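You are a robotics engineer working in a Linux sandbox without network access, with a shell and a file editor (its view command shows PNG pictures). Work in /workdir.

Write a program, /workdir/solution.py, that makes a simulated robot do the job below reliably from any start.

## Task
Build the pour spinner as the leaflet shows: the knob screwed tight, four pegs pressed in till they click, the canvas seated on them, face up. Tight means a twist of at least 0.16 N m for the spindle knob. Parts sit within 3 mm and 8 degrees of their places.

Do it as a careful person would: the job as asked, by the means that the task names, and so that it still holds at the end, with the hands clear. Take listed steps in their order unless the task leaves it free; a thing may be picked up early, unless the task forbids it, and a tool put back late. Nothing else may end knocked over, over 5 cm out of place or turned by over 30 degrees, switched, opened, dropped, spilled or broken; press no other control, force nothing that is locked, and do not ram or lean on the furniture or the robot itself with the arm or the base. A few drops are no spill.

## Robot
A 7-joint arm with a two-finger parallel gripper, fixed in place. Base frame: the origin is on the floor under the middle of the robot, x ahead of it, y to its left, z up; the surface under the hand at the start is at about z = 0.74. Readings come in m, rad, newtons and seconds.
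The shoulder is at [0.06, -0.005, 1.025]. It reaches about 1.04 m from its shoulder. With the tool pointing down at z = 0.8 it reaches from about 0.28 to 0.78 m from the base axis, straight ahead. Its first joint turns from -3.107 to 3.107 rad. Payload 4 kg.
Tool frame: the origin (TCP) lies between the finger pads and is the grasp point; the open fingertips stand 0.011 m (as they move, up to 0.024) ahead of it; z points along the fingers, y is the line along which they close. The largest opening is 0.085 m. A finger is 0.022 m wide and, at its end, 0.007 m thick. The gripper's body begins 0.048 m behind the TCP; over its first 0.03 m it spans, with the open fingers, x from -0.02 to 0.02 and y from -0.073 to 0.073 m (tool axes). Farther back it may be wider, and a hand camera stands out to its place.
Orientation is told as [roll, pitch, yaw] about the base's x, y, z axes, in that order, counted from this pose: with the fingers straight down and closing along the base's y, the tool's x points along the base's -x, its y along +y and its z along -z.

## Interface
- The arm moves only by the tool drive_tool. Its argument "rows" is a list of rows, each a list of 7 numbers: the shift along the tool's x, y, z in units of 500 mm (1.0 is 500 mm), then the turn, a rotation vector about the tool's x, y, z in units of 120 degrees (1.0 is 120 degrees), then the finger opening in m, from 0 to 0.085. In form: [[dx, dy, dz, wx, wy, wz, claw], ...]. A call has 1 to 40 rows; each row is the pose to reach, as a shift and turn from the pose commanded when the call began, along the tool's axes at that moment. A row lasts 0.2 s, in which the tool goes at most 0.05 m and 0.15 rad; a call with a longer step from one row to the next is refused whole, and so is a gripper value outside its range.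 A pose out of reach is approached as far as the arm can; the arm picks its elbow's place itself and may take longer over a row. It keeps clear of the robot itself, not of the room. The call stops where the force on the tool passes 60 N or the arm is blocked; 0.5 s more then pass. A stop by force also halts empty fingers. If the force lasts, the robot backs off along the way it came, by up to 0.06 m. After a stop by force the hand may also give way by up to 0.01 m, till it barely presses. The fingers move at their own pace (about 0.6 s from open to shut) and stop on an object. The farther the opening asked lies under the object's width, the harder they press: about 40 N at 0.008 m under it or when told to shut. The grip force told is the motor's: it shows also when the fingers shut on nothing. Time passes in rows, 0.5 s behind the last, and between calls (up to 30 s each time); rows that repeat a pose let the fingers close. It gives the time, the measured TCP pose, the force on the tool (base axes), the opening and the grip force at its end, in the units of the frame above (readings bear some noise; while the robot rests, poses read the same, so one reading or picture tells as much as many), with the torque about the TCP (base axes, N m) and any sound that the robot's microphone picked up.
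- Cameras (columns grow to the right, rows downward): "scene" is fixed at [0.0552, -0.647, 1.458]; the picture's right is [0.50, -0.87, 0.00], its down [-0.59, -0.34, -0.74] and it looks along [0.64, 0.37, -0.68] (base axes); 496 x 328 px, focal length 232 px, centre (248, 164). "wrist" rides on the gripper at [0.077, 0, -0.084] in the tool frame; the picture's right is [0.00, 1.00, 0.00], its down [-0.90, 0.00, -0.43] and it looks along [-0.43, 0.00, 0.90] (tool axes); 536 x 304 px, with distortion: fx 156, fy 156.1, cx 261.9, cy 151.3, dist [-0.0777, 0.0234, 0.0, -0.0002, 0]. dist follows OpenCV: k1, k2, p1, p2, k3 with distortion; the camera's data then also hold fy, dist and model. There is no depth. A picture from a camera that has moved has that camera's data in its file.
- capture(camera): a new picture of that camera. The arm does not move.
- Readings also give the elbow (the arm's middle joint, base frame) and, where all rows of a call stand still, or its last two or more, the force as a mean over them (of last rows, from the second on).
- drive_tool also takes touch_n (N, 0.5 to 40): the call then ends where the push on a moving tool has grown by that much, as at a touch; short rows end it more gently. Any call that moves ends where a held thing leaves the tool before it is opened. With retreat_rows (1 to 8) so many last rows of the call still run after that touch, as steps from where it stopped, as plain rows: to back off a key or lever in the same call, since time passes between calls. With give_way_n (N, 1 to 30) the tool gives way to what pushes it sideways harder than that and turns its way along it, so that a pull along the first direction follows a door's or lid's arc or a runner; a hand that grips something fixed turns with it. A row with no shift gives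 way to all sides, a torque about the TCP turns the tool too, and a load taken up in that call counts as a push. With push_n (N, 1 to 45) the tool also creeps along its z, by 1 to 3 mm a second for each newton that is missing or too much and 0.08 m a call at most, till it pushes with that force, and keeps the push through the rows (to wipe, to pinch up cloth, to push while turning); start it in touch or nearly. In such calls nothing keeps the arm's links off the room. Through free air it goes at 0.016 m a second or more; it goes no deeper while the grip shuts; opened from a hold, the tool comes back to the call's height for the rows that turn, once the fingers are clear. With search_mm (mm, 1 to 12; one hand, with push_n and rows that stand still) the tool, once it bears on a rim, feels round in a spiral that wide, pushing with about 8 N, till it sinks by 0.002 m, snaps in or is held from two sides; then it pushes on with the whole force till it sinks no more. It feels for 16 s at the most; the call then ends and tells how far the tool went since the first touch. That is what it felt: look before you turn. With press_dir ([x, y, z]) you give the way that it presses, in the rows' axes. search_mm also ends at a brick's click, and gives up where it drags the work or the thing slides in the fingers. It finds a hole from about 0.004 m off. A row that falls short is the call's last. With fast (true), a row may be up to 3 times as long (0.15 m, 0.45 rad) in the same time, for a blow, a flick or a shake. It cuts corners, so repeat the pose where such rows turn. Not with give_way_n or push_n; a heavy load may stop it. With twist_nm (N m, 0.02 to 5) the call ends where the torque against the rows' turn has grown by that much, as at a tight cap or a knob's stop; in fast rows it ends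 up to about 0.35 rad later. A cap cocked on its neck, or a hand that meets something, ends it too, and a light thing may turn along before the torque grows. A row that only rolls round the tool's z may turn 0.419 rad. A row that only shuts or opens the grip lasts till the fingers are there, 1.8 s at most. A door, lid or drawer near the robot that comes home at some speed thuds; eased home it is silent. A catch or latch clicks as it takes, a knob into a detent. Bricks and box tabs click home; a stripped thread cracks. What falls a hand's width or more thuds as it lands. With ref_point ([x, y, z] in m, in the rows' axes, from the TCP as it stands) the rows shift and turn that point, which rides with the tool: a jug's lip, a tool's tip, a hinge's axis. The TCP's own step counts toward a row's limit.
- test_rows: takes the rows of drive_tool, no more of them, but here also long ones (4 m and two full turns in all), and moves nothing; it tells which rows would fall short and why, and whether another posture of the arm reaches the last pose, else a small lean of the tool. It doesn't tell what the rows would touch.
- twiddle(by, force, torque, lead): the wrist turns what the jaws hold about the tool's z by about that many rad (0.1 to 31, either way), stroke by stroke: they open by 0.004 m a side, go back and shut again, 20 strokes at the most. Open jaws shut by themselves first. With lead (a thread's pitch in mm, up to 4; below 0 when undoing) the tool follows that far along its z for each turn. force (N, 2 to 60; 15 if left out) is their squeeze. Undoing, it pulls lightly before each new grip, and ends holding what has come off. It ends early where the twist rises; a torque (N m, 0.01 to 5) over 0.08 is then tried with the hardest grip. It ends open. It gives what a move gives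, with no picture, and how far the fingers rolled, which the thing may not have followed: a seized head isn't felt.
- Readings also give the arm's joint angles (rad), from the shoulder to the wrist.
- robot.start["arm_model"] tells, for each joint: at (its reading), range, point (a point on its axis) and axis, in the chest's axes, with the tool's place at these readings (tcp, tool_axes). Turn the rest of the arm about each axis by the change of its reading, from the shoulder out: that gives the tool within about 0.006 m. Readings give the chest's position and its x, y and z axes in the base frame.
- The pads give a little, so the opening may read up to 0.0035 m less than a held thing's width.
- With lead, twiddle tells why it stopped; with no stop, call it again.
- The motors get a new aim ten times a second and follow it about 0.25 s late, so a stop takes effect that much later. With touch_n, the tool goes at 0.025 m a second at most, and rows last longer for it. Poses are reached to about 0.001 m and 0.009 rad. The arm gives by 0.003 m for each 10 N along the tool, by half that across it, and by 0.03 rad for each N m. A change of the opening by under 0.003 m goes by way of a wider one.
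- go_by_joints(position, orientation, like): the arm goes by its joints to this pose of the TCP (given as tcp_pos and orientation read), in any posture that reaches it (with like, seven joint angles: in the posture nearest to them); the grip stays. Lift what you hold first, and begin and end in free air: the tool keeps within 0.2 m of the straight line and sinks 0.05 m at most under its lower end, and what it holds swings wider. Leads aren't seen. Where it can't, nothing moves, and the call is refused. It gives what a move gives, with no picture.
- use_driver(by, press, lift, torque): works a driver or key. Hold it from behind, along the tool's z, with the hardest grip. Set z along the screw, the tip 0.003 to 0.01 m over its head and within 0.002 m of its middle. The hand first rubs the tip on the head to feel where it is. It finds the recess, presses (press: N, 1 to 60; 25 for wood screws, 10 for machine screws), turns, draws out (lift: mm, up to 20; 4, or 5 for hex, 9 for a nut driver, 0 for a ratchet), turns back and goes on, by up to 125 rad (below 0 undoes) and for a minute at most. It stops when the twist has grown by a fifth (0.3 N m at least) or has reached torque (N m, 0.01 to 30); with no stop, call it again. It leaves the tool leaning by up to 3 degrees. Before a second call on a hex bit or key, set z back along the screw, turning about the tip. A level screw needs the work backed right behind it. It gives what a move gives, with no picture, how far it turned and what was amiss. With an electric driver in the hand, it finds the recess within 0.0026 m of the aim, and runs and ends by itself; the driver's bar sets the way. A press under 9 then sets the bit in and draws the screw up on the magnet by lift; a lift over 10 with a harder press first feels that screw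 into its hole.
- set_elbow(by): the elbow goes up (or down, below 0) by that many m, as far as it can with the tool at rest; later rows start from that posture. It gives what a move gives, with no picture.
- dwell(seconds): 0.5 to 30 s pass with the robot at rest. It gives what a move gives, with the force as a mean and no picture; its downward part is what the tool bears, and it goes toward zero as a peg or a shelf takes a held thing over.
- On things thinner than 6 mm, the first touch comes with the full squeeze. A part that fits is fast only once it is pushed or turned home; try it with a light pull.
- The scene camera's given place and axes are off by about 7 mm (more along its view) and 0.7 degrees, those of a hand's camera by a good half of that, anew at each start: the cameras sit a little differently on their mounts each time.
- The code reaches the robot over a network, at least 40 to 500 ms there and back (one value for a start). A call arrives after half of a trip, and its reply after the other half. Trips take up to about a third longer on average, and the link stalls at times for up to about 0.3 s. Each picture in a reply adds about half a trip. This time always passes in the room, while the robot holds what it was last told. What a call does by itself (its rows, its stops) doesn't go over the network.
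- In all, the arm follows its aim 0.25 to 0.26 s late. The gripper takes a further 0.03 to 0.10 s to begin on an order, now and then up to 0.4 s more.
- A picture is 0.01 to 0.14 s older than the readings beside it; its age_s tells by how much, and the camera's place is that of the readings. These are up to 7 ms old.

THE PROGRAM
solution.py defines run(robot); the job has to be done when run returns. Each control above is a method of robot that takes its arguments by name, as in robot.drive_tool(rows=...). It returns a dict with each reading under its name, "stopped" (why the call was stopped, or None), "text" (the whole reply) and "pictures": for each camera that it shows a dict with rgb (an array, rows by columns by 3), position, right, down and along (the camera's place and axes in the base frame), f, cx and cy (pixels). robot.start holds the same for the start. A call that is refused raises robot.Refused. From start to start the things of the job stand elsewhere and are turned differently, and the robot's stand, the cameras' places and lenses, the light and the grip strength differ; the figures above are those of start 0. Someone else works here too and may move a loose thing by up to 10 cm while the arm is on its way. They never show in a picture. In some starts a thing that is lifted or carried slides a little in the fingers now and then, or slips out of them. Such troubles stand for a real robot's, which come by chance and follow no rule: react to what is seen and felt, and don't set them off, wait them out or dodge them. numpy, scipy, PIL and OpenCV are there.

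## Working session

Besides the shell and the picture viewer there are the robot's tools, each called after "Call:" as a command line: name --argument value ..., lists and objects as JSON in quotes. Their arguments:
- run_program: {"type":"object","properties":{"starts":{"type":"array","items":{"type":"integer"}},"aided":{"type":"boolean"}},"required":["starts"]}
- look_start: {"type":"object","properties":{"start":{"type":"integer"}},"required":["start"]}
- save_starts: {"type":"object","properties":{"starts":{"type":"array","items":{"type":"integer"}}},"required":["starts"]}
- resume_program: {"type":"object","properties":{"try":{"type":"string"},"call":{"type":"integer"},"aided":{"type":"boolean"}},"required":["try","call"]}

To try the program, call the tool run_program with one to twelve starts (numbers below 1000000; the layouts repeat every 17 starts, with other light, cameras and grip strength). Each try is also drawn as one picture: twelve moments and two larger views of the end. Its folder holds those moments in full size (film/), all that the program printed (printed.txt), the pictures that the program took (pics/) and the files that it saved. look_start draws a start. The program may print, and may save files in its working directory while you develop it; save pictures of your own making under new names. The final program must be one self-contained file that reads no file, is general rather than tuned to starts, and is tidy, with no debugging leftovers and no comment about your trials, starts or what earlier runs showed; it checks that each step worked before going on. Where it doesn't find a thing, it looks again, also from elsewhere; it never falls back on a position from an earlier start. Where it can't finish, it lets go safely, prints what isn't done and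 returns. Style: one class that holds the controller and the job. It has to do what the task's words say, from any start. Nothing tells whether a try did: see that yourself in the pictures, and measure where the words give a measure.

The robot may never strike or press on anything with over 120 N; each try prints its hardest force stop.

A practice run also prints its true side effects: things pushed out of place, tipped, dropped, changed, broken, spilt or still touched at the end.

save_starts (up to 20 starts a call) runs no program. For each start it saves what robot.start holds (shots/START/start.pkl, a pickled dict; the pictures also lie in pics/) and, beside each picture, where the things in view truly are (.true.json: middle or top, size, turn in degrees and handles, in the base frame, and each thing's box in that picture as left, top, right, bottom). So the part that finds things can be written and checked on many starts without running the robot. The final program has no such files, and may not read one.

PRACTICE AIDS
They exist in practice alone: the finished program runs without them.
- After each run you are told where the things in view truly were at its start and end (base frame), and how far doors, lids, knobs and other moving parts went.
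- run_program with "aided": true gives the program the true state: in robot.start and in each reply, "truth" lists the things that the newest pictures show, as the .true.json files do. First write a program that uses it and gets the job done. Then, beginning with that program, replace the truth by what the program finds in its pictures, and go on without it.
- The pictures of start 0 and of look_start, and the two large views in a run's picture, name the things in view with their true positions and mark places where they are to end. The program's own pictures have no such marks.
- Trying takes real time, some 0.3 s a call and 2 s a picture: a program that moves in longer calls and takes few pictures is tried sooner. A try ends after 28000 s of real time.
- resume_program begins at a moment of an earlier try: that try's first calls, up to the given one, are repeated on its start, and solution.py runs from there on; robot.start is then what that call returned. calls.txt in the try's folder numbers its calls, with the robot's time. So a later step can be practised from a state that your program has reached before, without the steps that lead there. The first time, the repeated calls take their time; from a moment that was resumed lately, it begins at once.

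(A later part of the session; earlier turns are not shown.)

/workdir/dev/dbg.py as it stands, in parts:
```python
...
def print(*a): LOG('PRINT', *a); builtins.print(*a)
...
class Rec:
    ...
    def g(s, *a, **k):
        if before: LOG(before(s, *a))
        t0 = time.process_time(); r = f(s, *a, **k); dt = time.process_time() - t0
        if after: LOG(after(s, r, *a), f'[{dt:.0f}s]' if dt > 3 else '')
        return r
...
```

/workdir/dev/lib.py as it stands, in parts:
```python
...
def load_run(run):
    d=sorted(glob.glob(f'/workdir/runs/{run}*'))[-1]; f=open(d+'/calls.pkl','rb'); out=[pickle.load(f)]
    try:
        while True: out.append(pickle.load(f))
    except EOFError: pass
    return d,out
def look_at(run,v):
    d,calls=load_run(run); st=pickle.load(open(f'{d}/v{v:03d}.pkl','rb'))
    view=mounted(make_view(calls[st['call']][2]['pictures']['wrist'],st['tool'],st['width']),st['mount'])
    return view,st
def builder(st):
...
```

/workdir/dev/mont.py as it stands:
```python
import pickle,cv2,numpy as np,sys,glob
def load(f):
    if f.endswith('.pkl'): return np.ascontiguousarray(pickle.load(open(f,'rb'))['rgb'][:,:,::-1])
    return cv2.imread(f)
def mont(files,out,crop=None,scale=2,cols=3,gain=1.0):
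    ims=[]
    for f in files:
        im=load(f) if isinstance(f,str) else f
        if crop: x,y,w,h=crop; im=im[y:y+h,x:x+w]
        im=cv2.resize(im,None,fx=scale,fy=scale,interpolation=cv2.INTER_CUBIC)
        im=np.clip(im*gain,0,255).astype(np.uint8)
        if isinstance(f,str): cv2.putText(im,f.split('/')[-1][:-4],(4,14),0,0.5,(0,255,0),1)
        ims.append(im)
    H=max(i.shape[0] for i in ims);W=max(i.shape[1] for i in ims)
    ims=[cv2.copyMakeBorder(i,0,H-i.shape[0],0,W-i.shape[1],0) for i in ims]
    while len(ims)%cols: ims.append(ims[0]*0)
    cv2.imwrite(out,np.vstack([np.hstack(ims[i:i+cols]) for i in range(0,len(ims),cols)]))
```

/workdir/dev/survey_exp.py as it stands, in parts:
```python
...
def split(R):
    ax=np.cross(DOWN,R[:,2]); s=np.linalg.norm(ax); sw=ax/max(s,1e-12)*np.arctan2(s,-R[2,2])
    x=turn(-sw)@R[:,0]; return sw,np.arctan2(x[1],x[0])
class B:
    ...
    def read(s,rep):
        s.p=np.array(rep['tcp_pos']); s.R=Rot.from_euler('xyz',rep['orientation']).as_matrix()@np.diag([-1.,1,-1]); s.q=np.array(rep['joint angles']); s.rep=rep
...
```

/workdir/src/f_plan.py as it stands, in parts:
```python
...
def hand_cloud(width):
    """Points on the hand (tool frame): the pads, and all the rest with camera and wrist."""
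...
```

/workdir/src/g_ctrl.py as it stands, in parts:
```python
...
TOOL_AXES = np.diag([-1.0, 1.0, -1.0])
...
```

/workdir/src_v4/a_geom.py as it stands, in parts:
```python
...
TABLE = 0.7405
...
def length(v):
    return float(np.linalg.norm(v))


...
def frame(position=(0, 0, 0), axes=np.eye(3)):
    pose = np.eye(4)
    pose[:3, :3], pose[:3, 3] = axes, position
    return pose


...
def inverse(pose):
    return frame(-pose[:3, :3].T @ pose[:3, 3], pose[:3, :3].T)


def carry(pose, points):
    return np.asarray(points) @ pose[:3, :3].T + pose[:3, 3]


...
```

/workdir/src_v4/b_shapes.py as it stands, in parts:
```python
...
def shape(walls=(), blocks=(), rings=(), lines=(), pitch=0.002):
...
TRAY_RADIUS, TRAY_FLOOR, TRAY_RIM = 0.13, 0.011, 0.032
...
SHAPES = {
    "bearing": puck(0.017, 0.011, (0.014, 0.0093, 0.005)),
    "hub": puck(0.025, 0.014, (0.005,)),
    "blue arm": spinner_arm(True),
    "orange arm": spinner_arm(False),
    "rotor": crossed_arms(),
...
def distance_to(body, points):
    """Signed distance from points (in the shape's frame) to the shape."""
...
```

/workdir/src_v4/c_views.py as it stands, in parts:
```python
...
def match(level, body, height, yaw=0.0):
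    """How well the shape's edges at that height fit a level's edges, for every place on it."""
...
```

```bash
cd /workdir && dev/L 114 all | sed -n '/stack bearing #22/,/stack blue arm/p' | sed -e "s/'press_dir': \[[^]]*\]//" -e 's/np.float64//g; s/array//g' -e 's/  */ /g' | grep -v -e 'drive 1 \[' -e ' look v' | cut -c1-175 | head -150
```

```text
== stack bearing #22
 grip bearing direct True cost 0.21 lean 8 open 0.052 posture [0.65 0.95 0. ] 
 #23 drive 20 [0.7494, 0.0002, 0.8936] F [1.0, 0.3, 0.5] w 0.0523 t 62.5 
 #24 drive 2 [0.7463, -0.0012, 0.825] F [-0.4, 0.1, -1.1] w 0.0523 t 63.6 
 confirm True sup 0.83/273 bearing true [0.756, -0.001, 0.745] err [-0. -0.7 0.5] tilt 0.0/0 
 #30 drive 13 {'touch_n': 4} [0.755, -0.0019, 0.7657] F [-0.4, -0.2, 0.1] [0.01, 0.02, -0.02] w 0.052 t 70.4 
 touch False 
 #33 drive 3 [0.7546, -0.0025, 0.8074] F [1.0, 0.3, 1.0] w 0.0 t 73.4 
PRINT the bearing slipped out of the fingers; trying again
== stack bearing #33
== search bearing #33
 #34 drive 6 [0.7251, -0.0035, 0.9408] F [-0.9, 0.1, 0.5] w 0.0856 t 75.5 
 spot bearing [(([ 0.756, -0.003, 0.74 ]), (0.86), 0.0)] 
 #36 drive 8 [0.7052, -0.0244, 0.9345] F [0.0, 0.4, 0.1] w 0.0856 t 78.4 
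 spot bearing [(([ 0.756, -0.003, 0.74 ]), (0.89), 0.0)] 
 grip bearing direct True cost 0.21 lean 8 open 0.052 posture [0.65 0.95 0.01] 
 #38 drive 9 [0.7454, -0.0049, 0.8256] F [-0.2, -0.3, 0.1] w 0.0522 t 83.1 
 confirm True sup 0.84/272 bearing true [0.756, -0.003, 0.745] err [-0.5 -0.6 0.5] tilt 0.0/0 
 #42 drive 13 {'touch_n': 4} [0.7542, -0.0036, 0.7671] F [-0.6, 0.4, 0.1] [0.0, -0.05, -0.02] w 0.0522 t 89.6 
 touch False 
 #45 drive 3 [0.7546, -0.0026, 0.8065] F [0.0, 0.2, -0.4] w 0.0341 t 93.2 
 grasp True w 0.0341 
 #46 drive 11 [0.6691, -0.3192, 0.8749] F [-0.7, -0.1, 0.2] w 0.0001 t 97.1 stopped in row 11: the held thing left the tool; the commanded pose is 
PRINT the bearing slipped out of the fingers; trying again
== stack bearing #46
== search bearing #46
 #47 drive 4 [0.6433, -0.305, 0.9412] F [0.1, 0.0, 0.3] w 0.0852 t 98.7 
 spot bearing [(([ 0.677, -0.286, 0.752]), (0.7), 0.0)] 
 #49 drive 7 [0.6429, -0.3299, 0.9399] F [-0.6, -0.3, 0.7] w 0.0852 t 101.3 
 spot bearing [(([ 0.677, -0.287, 0.752]), (0.74), 0.0)] 
 grip bearing direct True cost 0.08 lean 0 open 0.052 posture [ 0.68 1.22 -1.14] [5s]
 #51 drive 17 [0.6777, -0.2878, 0.837] F [-0.3, -0.4, -0.7] w 0.0525 t 111.5 
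 confirm True sup 0.49/217 bearing true [0.677, -0.289, 0.762] err [ 0. 3.2 -5.5] tilt 0.0/22 
 #57 drive 13 {'touch_n': 4} [0.6767, -0.285, 0.7756] F [0.0, 0.3, -0.2] [0.03, 0.01, 0.0] w 0.0525 t 118.3 
 touch False 
 #60 drive 3 [0.6748, -0.2852, 0.8147] F [-0.7, 0.3, -0.3] w 0.0345 t 121.8 
 grasp True w 0.0345 
 #61 drive 10 [0.6715, -0.3221, 0.8699] F [0.4, 0.8, -0.8] w 0.0345 t 124.6 
 prior [ 0.5 0. 24.3] bearing true [0.674, -0.323, 0.855] err [-2.1 0.8 -4.4] tilt 0.1/24
 in hand sup 0.35/300 [ 0.5 0. 24.3] bearing true [0.674, -0.323, 0.855] err [-2.1 0.7 -4.4] tilt 0.1/24 
 spindle sup 0.66/742 [ 0.6717 -0.3211] tray true [0.671, -0.32, 0.785] err [ 0.7 -1.1 0. ] tilt 0.0/0 
 #64 drive 20 {'touch_n': 5} [0.6711, -0.3202, 0.8524] F [-0.6, -0.6, -0.7] [0.04, 0.04, -0.05] w 0.0345 t 127.8 stopped in row 8: the force on the tool changed by as much as 
 touch True z 0.0876 
 #65 drive 2 {'push_n': 6, 'search_mm': 3, } [0.6676, -0.3173, 0.8375] F [-0.4, -1.2, 0.4] w 0.0331 t 137.0 stopped in
 feel True clicks 0 z 0.0727 
 #66 drive 2 {'push_n': 6, 'search_mm': 3, } [0.6671, -0.3176, 0.8374] F [-0.1, -0.4, 0.4] w 0.0331 t 141.8 stopped in
 feel True clicks 0 z 0.0726 
 #67 drive 2 {'push_n': 6, 'search_mm': 3, } [0.667, -0.3177, 0.8375] F [0.8, -1.5, 0.3] w 0.0331 t 146.7 stopped in 
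 feel True clicks 0 z 0.0727 
 #68 drive 2 [0.6669, -0.3184, 0.8702] F [-0.5, 1.0, -1.1] w 0.0331 t 147.7 
 prior [ 5.3 0.5 24.4] bearing true [0.67, -0.32, 0.856] err [ 1.4 -1.5 -5.8] tilt 0.3/13
 in hand sup 0.34/289 [ 5.3 0.5 24.4] bearing true [0.67, -0.32, 0.856] err [ 1.4 -1.5 -5.8] tilt 0.3/13 
 spindle sup 0.67/748 [ 0.6717 -0.3208] tray true [0.671, -0.32, 0.785] err [ 0.7 -0.8 0. ] tilt 0.0/0 
 #73 drive 20 {'touch_n': 5} [0.6673, -0.3178, 0.8374] F [0.4, -0.4, 0.1] [0.04, -0.02, 0.05] w 0.0331 t 154.1 stopped in row 14: the force on the tool changed by as much as w
 touch True z 0.0725 
 #74 drive 2 {'push_n': 6, 'search_mm': 3, } [0.667, -0.318, 0.8302] F [1.2, -0.7, 0.6] w 0.0331 t 161.9 stopped in row 
 feel True clicks 0 z 0.0653 
 #75 drive 2 {'push_n': 6, 'search_mm': 3, } [0.6676, -0.3179, 0.8293] F [1.9, -0.7, -0.4] w 0.0331 t 168.1 stopped i
 feel True clicks 0 z 0.0644 
 #76 drive 2 {'push_n': 6, 'search_mm': 3, } [0.6674, -0.3179, 0.8289] F [0.9, 0.3, 1.0] w 0.0331 t 173.6 stopped in row
 feel True clicks 0 z 0.0640 
 #77 drive 3 [0.667, -0.318, 0.8705] F [-0.1, -0.2, -0.5] w 0.0331 t 174.9 
 #78 drive 2 [0.6671, -0.3179, 0.8704] F [-0.8, -0.4, -0.5] w 0.0331 t 176.0 
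 prior [ 5.1 0.5 24.4] bearing true [0.671, -0.32, 0.857] err [ 0.3 -0.7 -6. ] tilt 0.2/6
 in hand sup 0.34/298 [ 5.1 0.4 23.6] bearing true [0.671, -0.32, 0.857] err [ 0.3 -0.7 -5.2] tilt 0.2/6 
 spindle sup 0.68/748 [ 0.6717 -0.321 ] tray true [0.671, -0.32, 0.785] err [ 0.7 -1. 0. ] tilt 0.0/0 
 #81 drive 20 {'touch_n': 5} [0.6676, -0.3183, 0.8266] F [1.4, -0.2, -0.3] [0.03, 0.03, 0.01] w 0.0331 t 181.7 stopped in row 20: the force on the tool changed by as much as w
 touch True z 0.0625 
 #82 drive 2 {'push_n': 6, 'search_mm': 3, } [0.6677, -0.3183, 0.8138] F [1.7, -0.5, 0.2] w 0.0331 t 190.0 stopped in r
 feel True clicks 0 z 0.0496 
 #83 drive 2 {'push_n': 6, 'search_mm': 3, } [0.6679, -0.3183, 0.8072] F [0.5, -0.2, -0.9] w 0.0331 t 193.3 stopped i
 feel True clicks 0 z 0.0430 
 #84 drive 2 {'push_n': 6, 'search_mm': 3, } [0.6679, -0.3182, 0.8001] F [1.7, -0.9, 0.5] w 0.0331 t 196.2 stopped in
 feel True clicks 0 z 0.0359 
 #85 drive 4 [0.6677, -0.3171, 0.8682] F [0.6, -0.1, -1.9] w 0.0331 t 197.7 
 #86 drive 2 [0.6675, -0.3181, 0.8701] F [1.2, -0.3, -0.3] w 0.0331 t 198.8 
 prior [ 5. 0.5 23.6] bearing true [0.671, -0.32, 0.857] err [ 0.5 -1. -5.5] tilt 0.2/6
 in hand sup 0.36/284 [ 5. 0.5 22.6] bearing true [0.671, -0.32, 0.857] err [ 0.5 -1. -4.6] tilt 0.3/6 
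 spindle sup 0.66/748 [ 0.6715 -0.3209] tray true [0.671, -0.32, 0.785] err [ 0.5 -0.9 0. ] tilt 0.0/0 
 #90 drive 20 {'touch_n': 5} [0.6675, -0.3182, 0.8263] F [1.5, 0.0, -0.2] [0.03, 0.03, 0.0] w 0.0331 t 205.4 stopped in row 20: the force on the tool changed by as much as was
 touch True z 0.0631 
 #91 drive 2 {'push_n': 6, 'search_mm': 3, } [0.6678, -0.3181, 0.8208] F [1.1, -0.8, 0.9] w 0.0331 t 211.5 stopped in row
 feel True clicks 0 z 0.0576 
 #92 drive 2 {'push_n': 6, 'search_mm': 3, } [0.6679, -0.3183, 0.8141] F [0.5, -1.0, -0.2] w 0.0331 t 216.3 stopped i
 feel True clicks 0 z 0.0509 
 #93 drive 2 {'push_n': 6, 'search_mm': 3, } [0.6678, -0.3184, 0.8076] F [1.5, -0.3, 0.3] w 0.0331 t 222.5 stopped in
 feel True clicks 0 z 0.0444 
 #94 drive 4 [0.6681, -0.318, 0.8694] F [0.1, 0.3, -1.4] w 0.0331 t 223.9 
PRINT the bearing did not go onto the spindle; trying again
== put_down #94
 #95 drive 14 [0.457, 0.0297, 0.7814] F [0.2, 0.2, -0.4] w 0.0331 t 227.6 
 prior [ 4.6 0.4 22.6] bearing true [0.46, 0.03, 0.768] err [ 1.5 -0.7 -4.3] tilt 0.1/6
 in hand sup 0.37/293 [ 4.6 0.2 22.5] bearing true [0.46, 0.03, 0.768] err [ 1.5 -0.5 -4.2] tilt 0.1/6 
 #98 drive 9 {'touch_n': 2} [0.4567, 0.0291, 0.7635] F [-0.9, 0.2, -0.3] [0.0, -0.01, -0.05] w 0.0331 t 230.6 stopped in row 7: the force on the tool changed by as much as was
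 touch True z 0.0004 
 #100 drive 3 [0.457, 0.0296, 0.8127] F [0.0, 0.9, -0.2] w 0.0465 t 232.8 
== stack bearing #100
 grip bearing direct True cost 0.00 lean 0 open 0.052 posture [ 0.41 0.47 -0.07] 
 #101 drive 2 [0.4611, 0.0282, 0.8261] F [-1.4, -0.2, 0.2] w 0.0524 t 235.6 
 confirm True sup 0.79/271 bearing true [0.461, 0.029, 0.745] err [-0.1 -0.5 0.5] tilt 0.0/0 
 #105 drive 13 {'touch_n': 4} [0.4603, 0.0281, 0.7654] F [-0.2, -0.1, 0.9] [-0.02, 0.03, 0.02] w 0.0524 t 240.6 
 touch False 
 #108 drive 3 [0.4608, 0.0281, 0.8064] F [0.1, 0.6, -1.3] w 0.0331 t 243.8 
 grasp True w 0.0331 
 #109 drive 13 [0.6724, -0.3219, 0.8671] F [0.5, 0.7, -0.7] w 0.0331 t 247.3 
 prior [ 0.6 -0. 25.2] bearing true [0.673, -0.322, 0.847] err [-0. -0.1 -0.1] tilt 0.5/0
 in hand sup 0.75/286 [ 0.6 0.1 24.7] bearing true [0.673, -0.322, 0.847] err [-0.1 -0.2 0.4] tilt 0.5/0 
 spindle sup 0.67/742 [ 0.6717 -0.3208] tray true [0.671, -0.32, 0.785] err [ 0.7 -0.8 0. ] tilt 0.0/0 
 #113 drive 20 {'touch_n': 5} [0.6704, -0.3202, 0.8214] F [1.9, 1.4, 0.5] [0.03, -0.04, -0.03] w 0.0331 t 253.9 
 #114 drive 15 {'touch_n': 5} [0.6705, -0.3203, 0.7958] F [0.0, 0.3, 1.5] [-0.02, -0.01, -0.02] w 0.0331 t 257.6 stopped in row 15: the force on the tool changed by as much as
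 touch True z 0.0306 
 #116 drive 3 [0.6697, -0.3213, 0.8451] F [-0.1, -0.3, -1.6] w 0.0455 t 259.8 
 #117 drive 2 [0.6449, -0.3062, 0.8571] F [0.3, 0.7, 0.0] w 0.0851 t 261.2 
 spindle sup 0.57/688 [ 0.6722 -0.3214] tray true [0.671, -0.32, 0.785] err [ 1.2 -1.4 0. ] tilt 0.0/0 
 height 3.5 bearing true [0.671, -0.32, 0.775] err [ 1.2 -1.4 0.5] tilt 0.0/0 
== stack hub #118
 grip hub direct True cost 0.00 lean 0 open 0.068 posture [ 0.66 1.12 -0.13] 
 #119 drive 7 [0.7158, -0.0886, 0.8225] F [-0.6, -0.4, -0.3] w 0.0679 t 266.2 
 confirm True sup 0.63/218 hub true [0.715, -0.087, 0.747] err [ 0. -0.1 0. ] tilt 0.0/0 
 #125 drive 13 {'touch_n': 4} [0.7146, -0.0867, 0.7624] F [-0.2, -0.4, -0.8] [0.02, -0.01, 0.0] w 0.0679 t 274.4 
 touch False 
 #128 drive 3 [0.7158, -0.0869, 0.8041] F [0.2, -0.1, -0.2] w 0.052 t 277.9 
 grasp True w 0.052 
 #129 drive 10 [0.6727, -0.3215, 0.8686] F [-0.1, -0.2, 1.7] w 0.052 t 280.7 
 prior [ 0.6 0. 22.8] hub true [0.672, -0.321, 0.852] err [ 1.2 -0.8 0.3] tilt 0.3/0
 in hand sup 0.67/235 [ 0.7 0.1 22.1] hub true [0.672, -0.321, 0.852] err [ 1.2 -0.9 1. ] tilt 0.3/0 
 spindle sup 0.72/766 [ 0.6713 -0.3209] tray true [0.671, -0.32, 0.785] err [ 0.3 -0.9 0. ] tilt 0.0/0 
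 #134 drive 20 {'touch_n': 5} [0.6708, -0.3204, 0.8181] F [1.9, 1.0, -0.2] [-0.01, -0.04, 0.0] w 0.052 t 288.2 
 #135 drive 10 {'touch_n': 5} [0.6707, -0.3203, 0.8043] F [0.3, 0.4, 1.2] [-0.02, -0.03, 0.03] w 0.052 t 291.0 stopped in row 10: the force on the tool changed by as much as w
 touch True z 0.0417 
 #137 drive 3 [0.6701, -0.3221, 0.8541] F [-0.3, -0.8, 0.0] w 0.0649 t 293.2 
 #138 drive 2 [0.6444, -0.3074, 0.8655] F [-0.8, -0.2, 0.2] w 0.0851 t 294.4 
 spindle sup 0.53/696 [ 0.6722 -0.3216] tray true [0.671, -0.32, 0.785] err [ 1.2 -1.6 0. ] tilt 0.0/0 
 height 6.4 hub true [0.671, -0.32, 0.788] err [ 1.3 -1.6 6.4] tilt 0.0/0 
 #140 drive 5 [0.6409, -0.3208, 0.8668] F [0.0, -0.1, 0.2] w 0.0851 t 296.5 
 spindle sup 0.56/698 [ 0.6722 -0.321 ] tray true [0.671, -0.32, 0.785] err [ 1.2 -1. 0. ] tilt 0.0/0 
 height 5.5 hub true [0.671, -0.32, 0.788] err [ 1.3 -0.8 5.5] tilt 0.0/0 
PRINT the hub is not down on the spindle; trying again
== stack hub #141
 grip hub direct True cost 0.21 lean 8 open 0.068 posture [ 0.65 1.02 -0.05] 
 #142 drive 6 [0.664, -0.3153, 0.8716] F [0.0, -0.7, -0.2] w 0.0682 t 299.5 
 confirm True sup 0.81/198 hub true [0.671, -0.32, 0.788] err [ 1. -1.5 5.5] tilt 0.0/0 
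 #148 drive 13 {'touch_n': 4} [0.671, -0.3219, 0.8108] F [-0.1, 0.4, -0.4] [0.01, 0.01, 0.02] w 0.0682 t 307.6 
 touch False 
 #152 drive 3 [0.6714, -0.32, 0.8692] F [0.6, 0.5, -0.7] w 0.0521 t 312.1 
 grasp True w 0.0521 
 prior [-2.4 0. 23.5] hub true [0.671, -0.32, 0.846] err [ 1. -0.4 5.4] tilt 0.1/0
 in hand sup 0.80/251 [-2.6 0. 24.6] hub true [0.671, -0.32, 0.846] err [ 1. -0.4 4.3] tilt 0.0/0 
 spindle sup 0.65/736 [ 0.6717 -0.3209] tray true [0.671, -0.32, 0.785] err [ 0.7 -0.9 0. ] tilt 0.0/0 
 #159 drive 20 {'touch_n': 5} [0.6711, -0.3206, 0.8206] F [1.4, 1.0, -1.3] [0.0, -0.05, 0.0] w 0.0521 t 321.2 
```

```bash
cd /workdir && dev/L 110 all | tail -32 | cut -c1-300; grep REFUSED runs/028_start110/log.txt | head -2
```

```text
== put_down  #605
    #606 drive 4  [0.4766, -0.0459, 0.8293] F [-1.3, -0.5, -0.9]  w 0.0155 t 1591.4  {'out of reach, approached as far as the arm can': 'row 1 (row 1: joint 6, 7 at its end (1 is at the shoulder); sho
== by_joints  #606
    #607 drive 5  [0.475, -0.0458, 0.8389] F [-0.2, -0.9, -0.2]  w 0.0155 t 1592.2  {'out of reach, approached as far as the arm can': 'row 1 (row 1: joint 6, 7 at its end (1 is at the shoulder); shor
REFUSED go_by_joints it found no way there; nothing moved
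PRINT the arm could not change its posture; trying again
== put_down  #608
    #609 drive 4  [0.4751, -0.0457, 0.8389] F [-0.5, 0.4, 0.2]  w 0.0155 t 1593.5  {'out of reach, approached as far as the arm can': 'row 1 (row 1: joint 6, 7 at its end (1 is at the shoulder); short
== by_joints  #609
    #610 drive 5  [0.4725, -0.045, 0.85] F [0.3, 0.2, -0.6]  w 0.0155 t 1594.3  {'out of reach, approached as far as the arm can': 'row 1 (row 1: joint 6, 7 at its end (1 is at the shoulder); short by
REFUSED go_by_joints it found no way there; nothing moved
PRINT the arm could not change its posture; trying again
== put_down  #611
    #612 drive 4  [0.4725, -0.045, 0.8499] F [-0.2, -0.7, -0.2]  w 0.0155 t 1595.6  {'out of reach, approached as far as the arm can': 'row 1 (row 1: joint 6, 7 at its end (1 is at the shoulder); shor
== by_joints  #612
    #613 drive 5  [0.4707, -0.045, 0.8606] F [-0.2, 0.6, -0.8]  w 0.0155 t 1596.4  {'out of reach, approached as far as the arm can': 'row 1 (row 1: joint 6, 7 at its end (1 is at the shoulder); short
REFUSED go_by_joints it found no way there; nothing moved
PRINT Stopped: the arm could not change its posture
== put_down  #614
    #615 drive 4  [0.4698, -0.045, 0.8604] F [0.3, 0.9, -0.3]  w 0.0155 t 1597.6  {'out of reach, approached as far as the arm can': 'row 1 (row 1: joint 6, 7 at its end (1 is at the shoulder); short 
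== by_joints  #615
    #616 drive 5  [0.468, -0.0447, 0.8701] F [0.3, 0.2, 0.4]  w 0.0155 t 1598.4  {'out of reach, approached as far as the arm can': 'row 1 (row 1: joint 6, 7 at its end (1 is at the shoulder); short b
REFUSED go_by_joints it found no way there; nothing moved
    #618 drive 20 {'touch_n': 3} [0.4684, -0.0449, 0.8296] F [0.6, 0.2, -0.7] [-0.01, 0.01, 0.0] w 0.0155 t 1603.2  
    #619 drive 20 {'touch_n': 3} [0.4684, -0.0445, 0.7899] F [0.0, 0.5, 1.0] [-0.01, -0.01, 0.03] w 0.0155 t 1607.8  
    #620 drive 18 {'touch_n': 3} [0.4686, -0.0445, 0.7648] F [-0.4, 0.1, 1.6] [-0.03, -0.02, 0.01] w 0.0155 t 1611.4 stopped in row 15: the force on the tool changed by as much as was ask 
  touch True z 0.0002 
    #621 drive 1  [0.4686, -0.0445, 0.7648] F [-0.4, -0.2, 0.1]  w 0.0354 t 1612.4  
    #622 drive 3  [0.4875, -0.0065, 0.7899] F [0.1, 1.0, -0.5]  w 0.0354 t 1613.7  
    #623 drive 4  [0.4856, -0.0062, 0.8313] F [0.7, -0.8, -0.3]  w 0.0354 t 1614.9  {'out of reach, approached as far as the arm can': 'row 3 (row 3: joint 6, 7 at its end (1 is at the shoulder); shor
PRINT Not fitted: peg 1, peg 4, canvas
END ['bearing', 'hub', 'blue arm', 'orange arm', 'collar', 'knob', 'peg 2', 'peg 3'] cpu 577.577135896
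REFUSED go_by_joints it found no way there; nothing moved
REFUSED go_by_joints it found no way there; nothing moved
```

```bash
cd /workdir && cat > dev/early.py <<'EOF'
exec(open('/workdir/dev/lib.py').read())
import re
SH=dict(SHAPES)
rim=shape(walls=[w for i,w in enumerate(SHAPES['tray'].walls) if i!=1],rings=[(0.13,0.032)])
for run in sys.argv[1:]:
    d,calls=load_run(run); log=open(d+'/log.txt').read().split('\n')
    v=None
    for i,l in enumerate(log):
        m=re.match(r'  look v(\d+)',l)
        if m: v=int(m.group(1))
        if l.startswith('  grip'): g=l
        if l.startswith('  confirm'): conf=l
        m=re.match(r"    #(\d+) drive \d+ \{'touch_n': 4\}.*stopped",l)
        if m and any('grasp False' in x for x in log[i:i+6]):
            n=int(m.group(1)); rep=calls[n][2]; st=pickle.load(open(f'{d}/v{v:03d}.pkl','rb')); b=builder(st)
            b.things['tray'].body=rim
            tool=frame(rep['tcp_pos'],Rotation.from_euler('xyz',rep['orientation']).as_matrix()@TOOL_AXES)
            pads,rest=hand_cloud(rep['grip_width']); cloud=np.r_[pads,rest]; out=[]
            for k,t in b.things.items():
                dd=distance_to(t.body,carry(inverse(t.pose)@tool,cloud)); j=dd.argmin()
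                if dd[j]<0.012: out.append(f'{k} {dd[j]*1000:.1f}@{(cloud[j]*1000).round()}')
            print(run,n,'v',v,g[:62],'| tipz %.1f'%((carry(tool,pads)[:,2].min()-TABLE-TRAY_FLOOR)*1000),'F',rep['ft_force'],'M',rep['moment'],'\n     ',out)
EOF
python dev/early.py 028_start110 028_start114 028_start134 028_start112 028_start116 028_start105 028_start109 028_start103 2>&1 | cut -c1-230; grep -h -A12 '"hub disc"' shots/0/pics/*scene*.true.json 2>/dev/null | tr -d '\n ' | cut -c1-300
```

```text
028_start110 233 v 46   grip peg 2 direct False cost 2.33 lean 40 open 0.071 posture | tipz 12.5 F [-0.1, 0.0, 0.5] M [0.04, -0.09, 0.01] 
      ['tray 6.1@[ 11. -43.  -0.]', 'peg 2 8.5@[  6. -36.  16.]']
028_start110 293 v 55   grip peg 3 direct True cost 1.07 lean 40 open 0.032 posture  | tipz 7.3 F [-0.1, 0.3, 0.8] M [0.01, 0.02, -0.01] 
      ['peg 3 7.5@[-11.  16.  18.]']
028_start110 299 v 56   grip peg 3 direct True cost 1.06 lean 40 open 0.032 posture  | tipz 6.9 F [0.1, 1.0, 0.6] M [0.03, -0.01, -0.03] 
      ['peg 3 7.3@[-11. -16.  18.]']
028_start114 364 v 61   grip peg 1 direct False cost 2.82 lean 20 open 0.063 posture | tipz 19.5 F [-0.7, 1.0, 1.6] M [-0.03, -0.07, 0.05] 
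      ['tray -0.1@[11. 39. 18.]', 'blue arm 7.1@[-11. -32.   2.]', 'peg 1 5.1@[  6. -32.  18.]']
028_start114 401 v 70   grip peg 2 direct True cost 0.11 lean 40 open 0.032 posture  | tipz 14.8 F [-0.8, -0.1, -0.6] M [-0.01, 0.01, -0.02] 
      ['orange arm 4.8@[-12. -36.  -9.]', 'peg 2 8.0@[ 11. -16.  24.]']
028_start114 409 v 71   grip peg 2 direct True cost 0.11 lean 40 open 0.032 posture  | tipz 14.7 F [-0.7, 0.4, 1.6] M [-0.06, -0.03, -0.01] 
      ['orange arm 4.8@[-12. -36.  -9.]', 'peg 2 7.0@[11. 16. 24.]']
028_start114 435 v 76   grip peg 2 direct True cost 0.11 lean 40 open 0.032 posture  | tipz 14.3 F [-0.7, 0.1, 2.5] M [-0.08, 0.0, 0.0] 
      ['peg 2 8.1@[11. 16. 24.]']
028_start114 441 v 77   grip peg 2 direct True cost 0.11 lean 40 open 0.032 posture  | tipz 14.6 F [0.1, -0.2, 0.1] M [0.02, -0.01, 0.01] 
      ['peg 2 7.3@[11. 16. 24.]']
028_start114 688 v 125   grip peg 1 direct False cost 1.32 lean 0 open 0.032 posture  | tipz 13.4 F [0.5, 0.2, -0.2] M [0.01, 0.0, -0.05] 
      ['tray 0.8@[-11. -23.  24.]', 'blue arm 10.3@[ 21.  18. -18.]', 'peg 2 7.1@[ 21.  12. -57.]', 'peg 1 5.6@[11. 16. 24.]']
028_start134 272 v 47   grip peg 2 direct False cost 2.54 lean 0 open 0.037 posture  | tipz 20.0 F [-0.8, 0.4, 0.9] M [0.05, 0.0, -0.05] 
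      ['tray -0.7@[-11.  26.  23.]', 'orange arm 0.8@[ 12. -39.  -9.]', 'peg 1 4.3@[ 12. -48. -51.]', 'peg 2 10.9@[ -6. -19.  23.]']
028_start134 280 v 48   grip peg 2 direct False cost 2.57 lean 17 open 0.024 posture | tipz 14.9 F [0.3, -0.2, 0.8] M [-0.01, 0.02, -0.01] 
      ['tray 0.4@[-11.  19.  19.]', 'peg 2 8.4@[-11. -12.  24.]']
028_start134 304 v 53   grip peg 2 direct False cost 1.56 lean 10 open 0.032 posture | tipz 13.5 F [0.7, 0.8, 0.0] M [0.0, -0.01, 0.01] 
      ['tray 0.1@[-11.  23.  18.]', 'orange arm 10.0@[ 12. -45. -24.]', 'peg 1 8.2@[ 12. -57. -51.]', 'peg 2 8.6@[-11. -16.  23.]']
028_start134 310 v 54   grip peg 2 direct False cost 1.56 lean 10 open 0.032 posture | tipz 12.8 F [-0.1, -0.6, 1.4] M [0.0, 0.04, -0.02] 
      ['tray 1.2@[-11.  23.  18.]', 'orange arm 9.3@[ 12. -45. -24.]', 'peg 1 6.8@[ 12. -57. -51.]', 'peg 2 8.4@[-11. -16.  23.]']
028_start112 269 v 49   grip peg 3 direct False cost 2.71 lean 10 open 0.063 posture | tipz 9.6 F [-0.7, -0.5, 0.4] M [-0.02, -0.01, -0.07] 
      ['tray 2.0@[11. 39.  8.]', 'peg 3 2.3@[  6. -32.  18.]']
028_start112 277 v 50   grip peg 3 direct False cost 2.71 lean 10 open 0.063 posture | tipz 9.6 F [-1.2, -0.4, 0.6] M [0.01, -0.03, -0.05] 
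      ['tray 1.7@[11. 39.  8.]', 'peg 3 3.8@[  6. -32.  18.]']
028_start112 306 v 58   grip peg 3 direct False cost 1.69 lean 0 open 0.024 posture  | tipz 12.6 F [-2.0, -1.6, 0.7] M [-0.01, 0.02, 0.01] 
      ['tray 3.6@[ 11. -19.  19.]', 'orange arm 8.8@[ 12.  42. -21.]', 'peg 3 1.6@[-11. -12.  24.]']
028_start112 312 v 59   grip peg 3 direct True cost 1.27 lean 20 open 0.024 posture  | tipz 9.2 F [-1.0, 0.4, 0.9] M [-0.02, -0.02, -0.01] 
      ['tray 0.8@[-11.  19.  24.]', 'peg 2 2.6@[ 36. -30. -75.]', 'peg 3 3.1@[ 11. -12.  24.]']
028_start112 351 v 67   grip peg 3 direct False cost 0.86 lean 10 open 0.032 posture | tipz 10.1 F [-0.4, -1.3, 0.1] M [-0.02, -0.04, -0.02] 
      ['tray 2.7@[ 11. -23.  23.]', 'peg 2 8.6@[-33.  18. -75.]', 'peg 3 7.6@[-11. -16.  23.]']
028_start112 373 v 71   grip peg 3 direct False cost 1.69 lean 0 open 0.024 posture  | tipz 20.2 F [0.1, -0.3, -0.1] M [0.02, 0.0, 0.0] 
      ['tray 0.6@[ 6. 19. 24.]', 'peg 3 7.1@[11. 12. 24.]']
028_start112 431 v 80   grip peg 3 direct False cost 1.34 lean 10 open 0.024 posture | tipz 20.2 F [0.5, 0.4, 0.0] M [0.01, -0.02, 0.01] 
      ['tray 1.4@[ 6. 19. 24.]', 'peg 3 7.7@[ 11. -12.  24.]']
028_start112 439 v 81   grip peg 3 direct False cost 1.34 lean 10 open 0.024 posture | tipz 19.9 F [0.2, -0.2, 0.5] M [-0.05, -0.02, 0.02] 
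      ['tray 1.6@[11. 12. 24.]', 'peg 3 7.2@[ 11. -12.  24.]']
028_start116 271 v 46   grip peg 2 direct True cost 0.06 lean 40 open 0.032 posture  | tipz 4.8 F [-0.4, 0.1, 0.2] M [0.03, -0.01, 0.04] 
      ['tray 8.0@[-12. -36.  -9.]', 'peg 2 6.8@[ -6. -16.  24.]']
028_start116 357 v 68   grip peg 3 direct False cost 2.85 lean 50 open 0.071 posture | tipz 8.4 F [-0.4, 2.2, 0.1] M [-0.03, 0.04, 0.05] 
      ['tray 8.2@[-21.  51. -24.]', 'blue arm 3.0@[ 11. -36. -14.]', 'peg 2 5.7@[ 21. -21. -51.]', 'peg 3 8.4@[ -6. -36.  16.]']
028_start116 362 v 69   grip peg 3 direct False cost 2.84 lean 50 open 0.071 posture | tipz 7.9 F [0.1, -1.1, 0.0] M [-0.03, -0.01, 0.03] 
      ['tray 7.9@[-21.  51. -24.]', 'blue arm 2.7@[ 11. -36. -14.]', 'peg 2 5.7@[ 21. -21. -51.]', 'peg 3 8.3@[-6. 36. 16.]']
028_start116 399 v 77   grip peg 3 direct False cost 3.48 lean 42 open 0.043 posture | tipz 16.7 F [-0.8, 0.2, -0.4] M [0.03, 0.0, 0.0] 
      ['peg 1 10.8@[-12.  51. -24.]', 'peg 3 8.2@[-11.  22.  22.]']
028_start116 407 v 78   grip peg 3 direct False cost 3.15 lean 33 open 0.037 posture | tipz 14.9 F [0.8, 0.2, 0.5] M [-0.01, -0.02, 0.0] 
      ['blue arm 10.9@[11. 25. 23.]', 'orange arm 9.0@[-12.  39.  -9.]', 'peg 1 1.4@[-12.  60. -51.]', 'peg 3 10.8@[-11.  18.  23.]']
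028_start116 588 v 153   grip peg 3 direct True cost 0.52 lean 50 open 0.032 posture  | tipz 6.0 F [0.8, -0.4, -1.1] M [0.03, -0.03, 0.01] 
      ['tray 4.0@[-21. -30. -18.]', 'orange arm 7.5@[  0.  57. -51.]', 'peg 1 6.1@[ 12.  57. -51.]', 'peg 3 5.6@[-11.  16.   7.]']
028_start116 594 v 154   grip peg 3 direct True cost 0.54 lean 50 open 0.032 posture  | tipz 4.8 F [0.5, 0.5, 0.3] M [-0.01, -0.02, 0.02] 
      ['tray 3.2@[-21. -30. -18.]', 'orange arm 6.1@[  0.  57. -51.]', 'peg 1 5.0@[ 12.  57. -51.]', 'peg 3 5.7@[-11.  16.   0.]']
028_start116 616 v 159   grip peg 3 direct True cost 1.03 lean 50 open 0.024 posture  | tipz 6.4 F [-1.2, 0.4, -0.1] M [-0.02, -0.02, -0.03] 
      ['tray 5.2@[-21. -27. -18.]', 'orange arm 2.2@[  0.  42. -39.]', 'peg 1 7.6@[ 12.  57. -51.]', 'peg 3 2.3@[-11. -12.   8.]']
028_start116 622 v 160   grip peg 3 direct True cost 1.03 lean 50 open 0.024 posture  | tipz 7.1 F [-0.5, 0.3, 0.3] M [-0.05, 0.01, -0.04] 
      ['tray 6.1@[-21. -27. -18.]', 'orange arm 0.6@[  0.  42. -39.]', 'peg 1 6.5@[ 12.  42. -39.]', 'peg 3 1.5@[-11. -12.   8.]']
028_start105 429 v 86   grip peg 4 direct False cost 2.23 lean 10 open 0.071 posture | tipz 12.6 F [0.7, 0.5, 0.3] M [0.02, 0.0, 0.04] 
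      ['tray 2.6@[-11.  43.  11.]', 'blue arm 9.7@[ 12. -66. -30.]', 'orange arm 6.0@[ 21. -36. -24.]', 'peg 2 6.9@[ 36.  -0. -75.]', 'peg 4 7.9@[ -6. -36.  16.]']
028_start109 210 v 40   grip peg 1 direct False cost 2.82 lean 20 open 0.063 posture | tipz 13.5 F [0.1, 0.5, 0.8] M [-0.01, -0.02, 0.0] 
      ['tray 2.1@[ 11. -39.  13.]', 'peg 1 3.6@[ 11. -32.  18.]']
028_start109 277 v 54   grip peg 2 direct False cost 0.86 lean 10 open 0.032 posture | tipz 13.9 F [0.8, -0.5, 0.5] M [0.01, 0.0, -0.01] 
      ['tray 9.5@[11. 23. 24.]', 'peg 1 11.0@[-33. -18. -75.]', 'peg 2 7.8@[-11.  16.  24.]']
028_start109 283 v 55   grip peg 2 direct False cost 0.87 lean 10 open 0.032 posture | tipz 13.9 F [0.4, 0.4, -0.6] M [0.05, -0.03, 0.0] 
      ['tray 9.8@[11. 23. 24.]', 'peg 1 10.5@[-39.  -0. -75.]', 'peg 2 7.8@[-11.  16.  24.]']
028_start109 305 v 60   grip peg 2 direct False cost 2.56 lean 40 open 0.032 posture | tipz 19.7 F [1.7, -1.0, 0.5] M [0.04, 0.02, 0.02] 
      []
028_start109 312 v 61   grip peg 2 direct False cost 2.56 lean 40 open 0.032 posture | tipz 19.0 F [-0.1, -0.4, 1.0] M [0.01, 0.01, 0.01] 
      []
{"time_s":0.0,"things":[{"name":"ballbearing","centre":[0.501,0.108,0.745],"size":[0.035,0.033,0.011],"yaw":-154.0,"tilt":0,"foot_top_z":[0.74,0.751],"box":[147,160,155,167]},{"name":"hubdisc","centre":[0.684,-0.111,0.747],"size":[0.052,0.049,0.014],"yaw":-69.0,"tilt":0,"foot_top_z":[0.74,0.754],"bo
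```

```bash
cd /workdir && cat > dev/early2.py <<'EOF'
exec(open('/workdir/dev/lib.py').read())
rim=shape(walls=[w for i,w in enumerate(SHAPES['tray'].walls) if i!=1],rings=[(0.13,0.032)])
ims=[]
for run,n,v in (('028_start110',293,55),('028_start114',401,70),('028_start114',435,76),('028_start109',277,54),('028_start109',305,60),('028_start116',271,46),('028_start116',399,77),('028_start110',233,46)):
    d,calls=load_run(run); rep=calls[n][2]; view,st=look_at(run,v); b=builder(st); b.things['tray'].body=rim
    tool=frame(rep['tcp_pos'],Rotation.from_euler('xyz',rep['orientation']).as_matrix()@TOOL_AXES)
    pads,rest=hand_cloud(rep['grip_width']); cloud=np.r_[pads,rest]; out=[]
    for k,t in b.things.items():
        dd=distance_to(t.body,carry(inverse(t.pose)@tool,cloud)); j=dd.argmin()
        if dd[j]<0.03: out.append(f'{k} {dd[j]*1000:.1f}@{(cloud[j]*1000).round()}')
    print(run,n,'tool x z-comp %.2f'%tool[2,0],'rel',(tool-b.things['tray'].pose)[:3,3],rep['stopped'][:200],'\n   ',out)
    print('    truth',[(t['name'][:12],(carry(inverse(tool),np.array(t['centre']))*1000).round().tolist(),t['tilt']) for t in st['truth'] if 'peg' in t['name'] and length(np.array(t['centre'])-tool[:3,3])<0.15])
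    ims.append((np.clip(view.rgb[:,:,::-1]/255,0,1)**0.7*255).astype(np.uint8))
mont(ims,'v/a.png',scale=1.3,cols=2)
EOF
python dev/early2.py | cut -c1-330
```

```text
028_start110 293 tool x z-comp 0.64 rel [-0.0052  0.0819  0.0434] stopped in row 12: the force on the tool changed by as much as was asked; the commanded pose now lies on the row's line, as far along as the tool got 
    ['tray 14.1@[-21. -30. -18.]', 'blue arm 16.1@[ 12. -39.  -9.]', 'orange arm 19.9@[12. 39. -9.]', 'peg 3 7.5@[-11.  16.  18.]']
    truth [('canvas peg', [-1.0, 36.0, 31.0], 83), ('canvas peg', [-10.0, 1.0, 23.0], 83)]
028_start114 401 tool x z-comp -0.64 rel [-0.0973 -0.0002  0.0509] stopped in row 8: the force on the tool changed by as much as was asked; the commanded pose now lies on the row's line, as far along as the tool got 
    ['tray 17.8@[ 9. 30.  3.]', 'orange arm 4.8@[-12. -36.  -9.]', 'peg 2 8.0@[ 11. -16.  24.]']
    truth [('canvas peg', [10.0, 0.0, 32.0], 83), ('canvas peg', [20.0, -29.0, 24.0], 83), ('canvas peg', [18.0, -63.0, 26.0], 83)]
028_start114 435 tool x z-comp -0.65 rel [-0.0946 -0.0019  0.0505] stopped in row 7: the force on the tool changed by as much as was asked; the commanded pose now lies on the row's line, as far along as the tool got 
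    ['tray 18.2@[12. 36. -9.]', 'orange arm 15.2@[-12. -45. -21.]', 'peg 2 8.1@[11. 16. 24.]']
    truth [('canvas peg', [11.0, 0.0, 31.0], 83), ('canvas peg', [21.0, -28.0, 23.0], 83), ('canvas peg', [20.0, -63.0, 25.0], 83)]
028_start109 277 tool x z-comp 0.17 rel [-0.046  -0.0772  0.05  ] stopped in row 10: the force on the tool changed by as much as was asked; the commanded pose now lies on the row's line, as far along as the tool got 
    ['tray 9.5@[11. 23. 24.]', 'hub 22.4@[-12. -45. -21.]', 'blue arm 13.0@[ 12. -45. -21.]', 'orange arm 15.2@[-21. -30. -27.]', 'collar 25.4@[-12. -57. -51.]', 'knob 13.9@[-12. -57. -51.]', 'peg 1 11.0@[-33. -18. -75.]', 'peg 2 7.8@[-11.  16.  24.]']
    truth [('canvas peg', [-15.0, 1.0, 28.0], 83), ('canvas peg', [-99.0, -73.0, 14.0], 83), ('canvas peg', [-44.0, -12.0, -46.0], 2), ('canvas peg', [-23.0, -32.0, 27.0], 83), ('peg rack', [100.0, 41.0, 60.0], 0)]
028_start109 305 tool x z-comp -0.65 rel [-0.0406 -0.0743  0.0558] stopped in row 5: the force on the tool changed by as much as was asked; the commanded pose now lies on the row's line, as far along as the tool got 
    ['tray 25.0@[ 21.  30. -18.]', 'blue arm 14.2@[-12. -36.  -9.]', 'orange arm 23.8@[-11.  23.  24.]', 'peg 2 12.4@[11. 16. 24.]']
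    truth [('canvas peg', [23.0, 12.0, 28.0], 83), ('canvas peg', [-59.0, 41.0, 98.0], 83), ('canvas peg', [-54.0, 48.0, 5.0], 2), ('canvas peg', [-0.0, -0.0, 48.0], 83), ('peg rack', [107.0, -65.0, -27.0], 0)]
028_start116 271 tool x z-comp 0.64 rel [-0.0477  0.0759  0.041 ] stopped in row 13: the force on the tool changed by as much as was asked; the commanded pose now lies on the row's line, as far along as the tool got 
    ['tray 8.0@[-12. -36.  -9.]', 'blue arm 25.8@[ 11. -16.  14.]', 'orange arm 14.2@[-12.  57. -51.]', 'peg 1 12.4@[ 12.  72. -78.]', 'peg 2 6.8@[ -6. -16.  24.]']
    truth [('canvas peg', [-11.0, -1.0, 19.0], 83), ('canvas peg', [18.0, 81.0, -46.0], 5), ('canvas peg', [7.0, 41.0, 34.0], 83), ('canvas peg', [17.0, 18.0, 43.0], 83)]
028_start116 399 tool x z-comp 0.62 rel [-0.0331  0.0742  0.058 ] stopped in row 5: the force on the tool changed by as much as was asked; the commanded pose now lies on the row's line, as far along as the tool got 
    ['tray 17.3@[-12. -42. -12.]', 'hub 19.0@[11. 29. 22.]', 'blue arm 19.7@[11. 22. 22.]', 'orange arm 12.6@[-12.  42. -12.]', 'peg 1 10.8@[-12.  51. -24.]', 'peg 3 8.2@[-11.  22.  22.]']
    truth [('canvas peg', [58.0, -5.0, 7.0], 2), ('canvas peg', [-7.0, 74.0, -24.0], 8), ('canvas peg', [-14.0, 2.0, 40.0], 83), ('canvas peg', [0.0, -28.0, 43.0], 83)]
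028_start110 233 tool x z-comp -0.64 rel [-0.0538  0.0838  0.0426] stopped in row 11: the force on the tool changed by as much as was asked; the commanded pose now lies on the row's line, as far along as the tool got 
    ['tray 6.1@[ 11. -43.  -0.]', 'orange arm 16.0@[-11. -36.   6.]', 'peg 2 8.5@[  6. -36.  16.]']
    truth [('canvas peg', [-14.0, 7.0, 42.0], 83), ('canvas peg', [-7.0, 42.0, 36.0], 83), ('canvas peg', [7.0, -0.0, 25.0], 83)]
```

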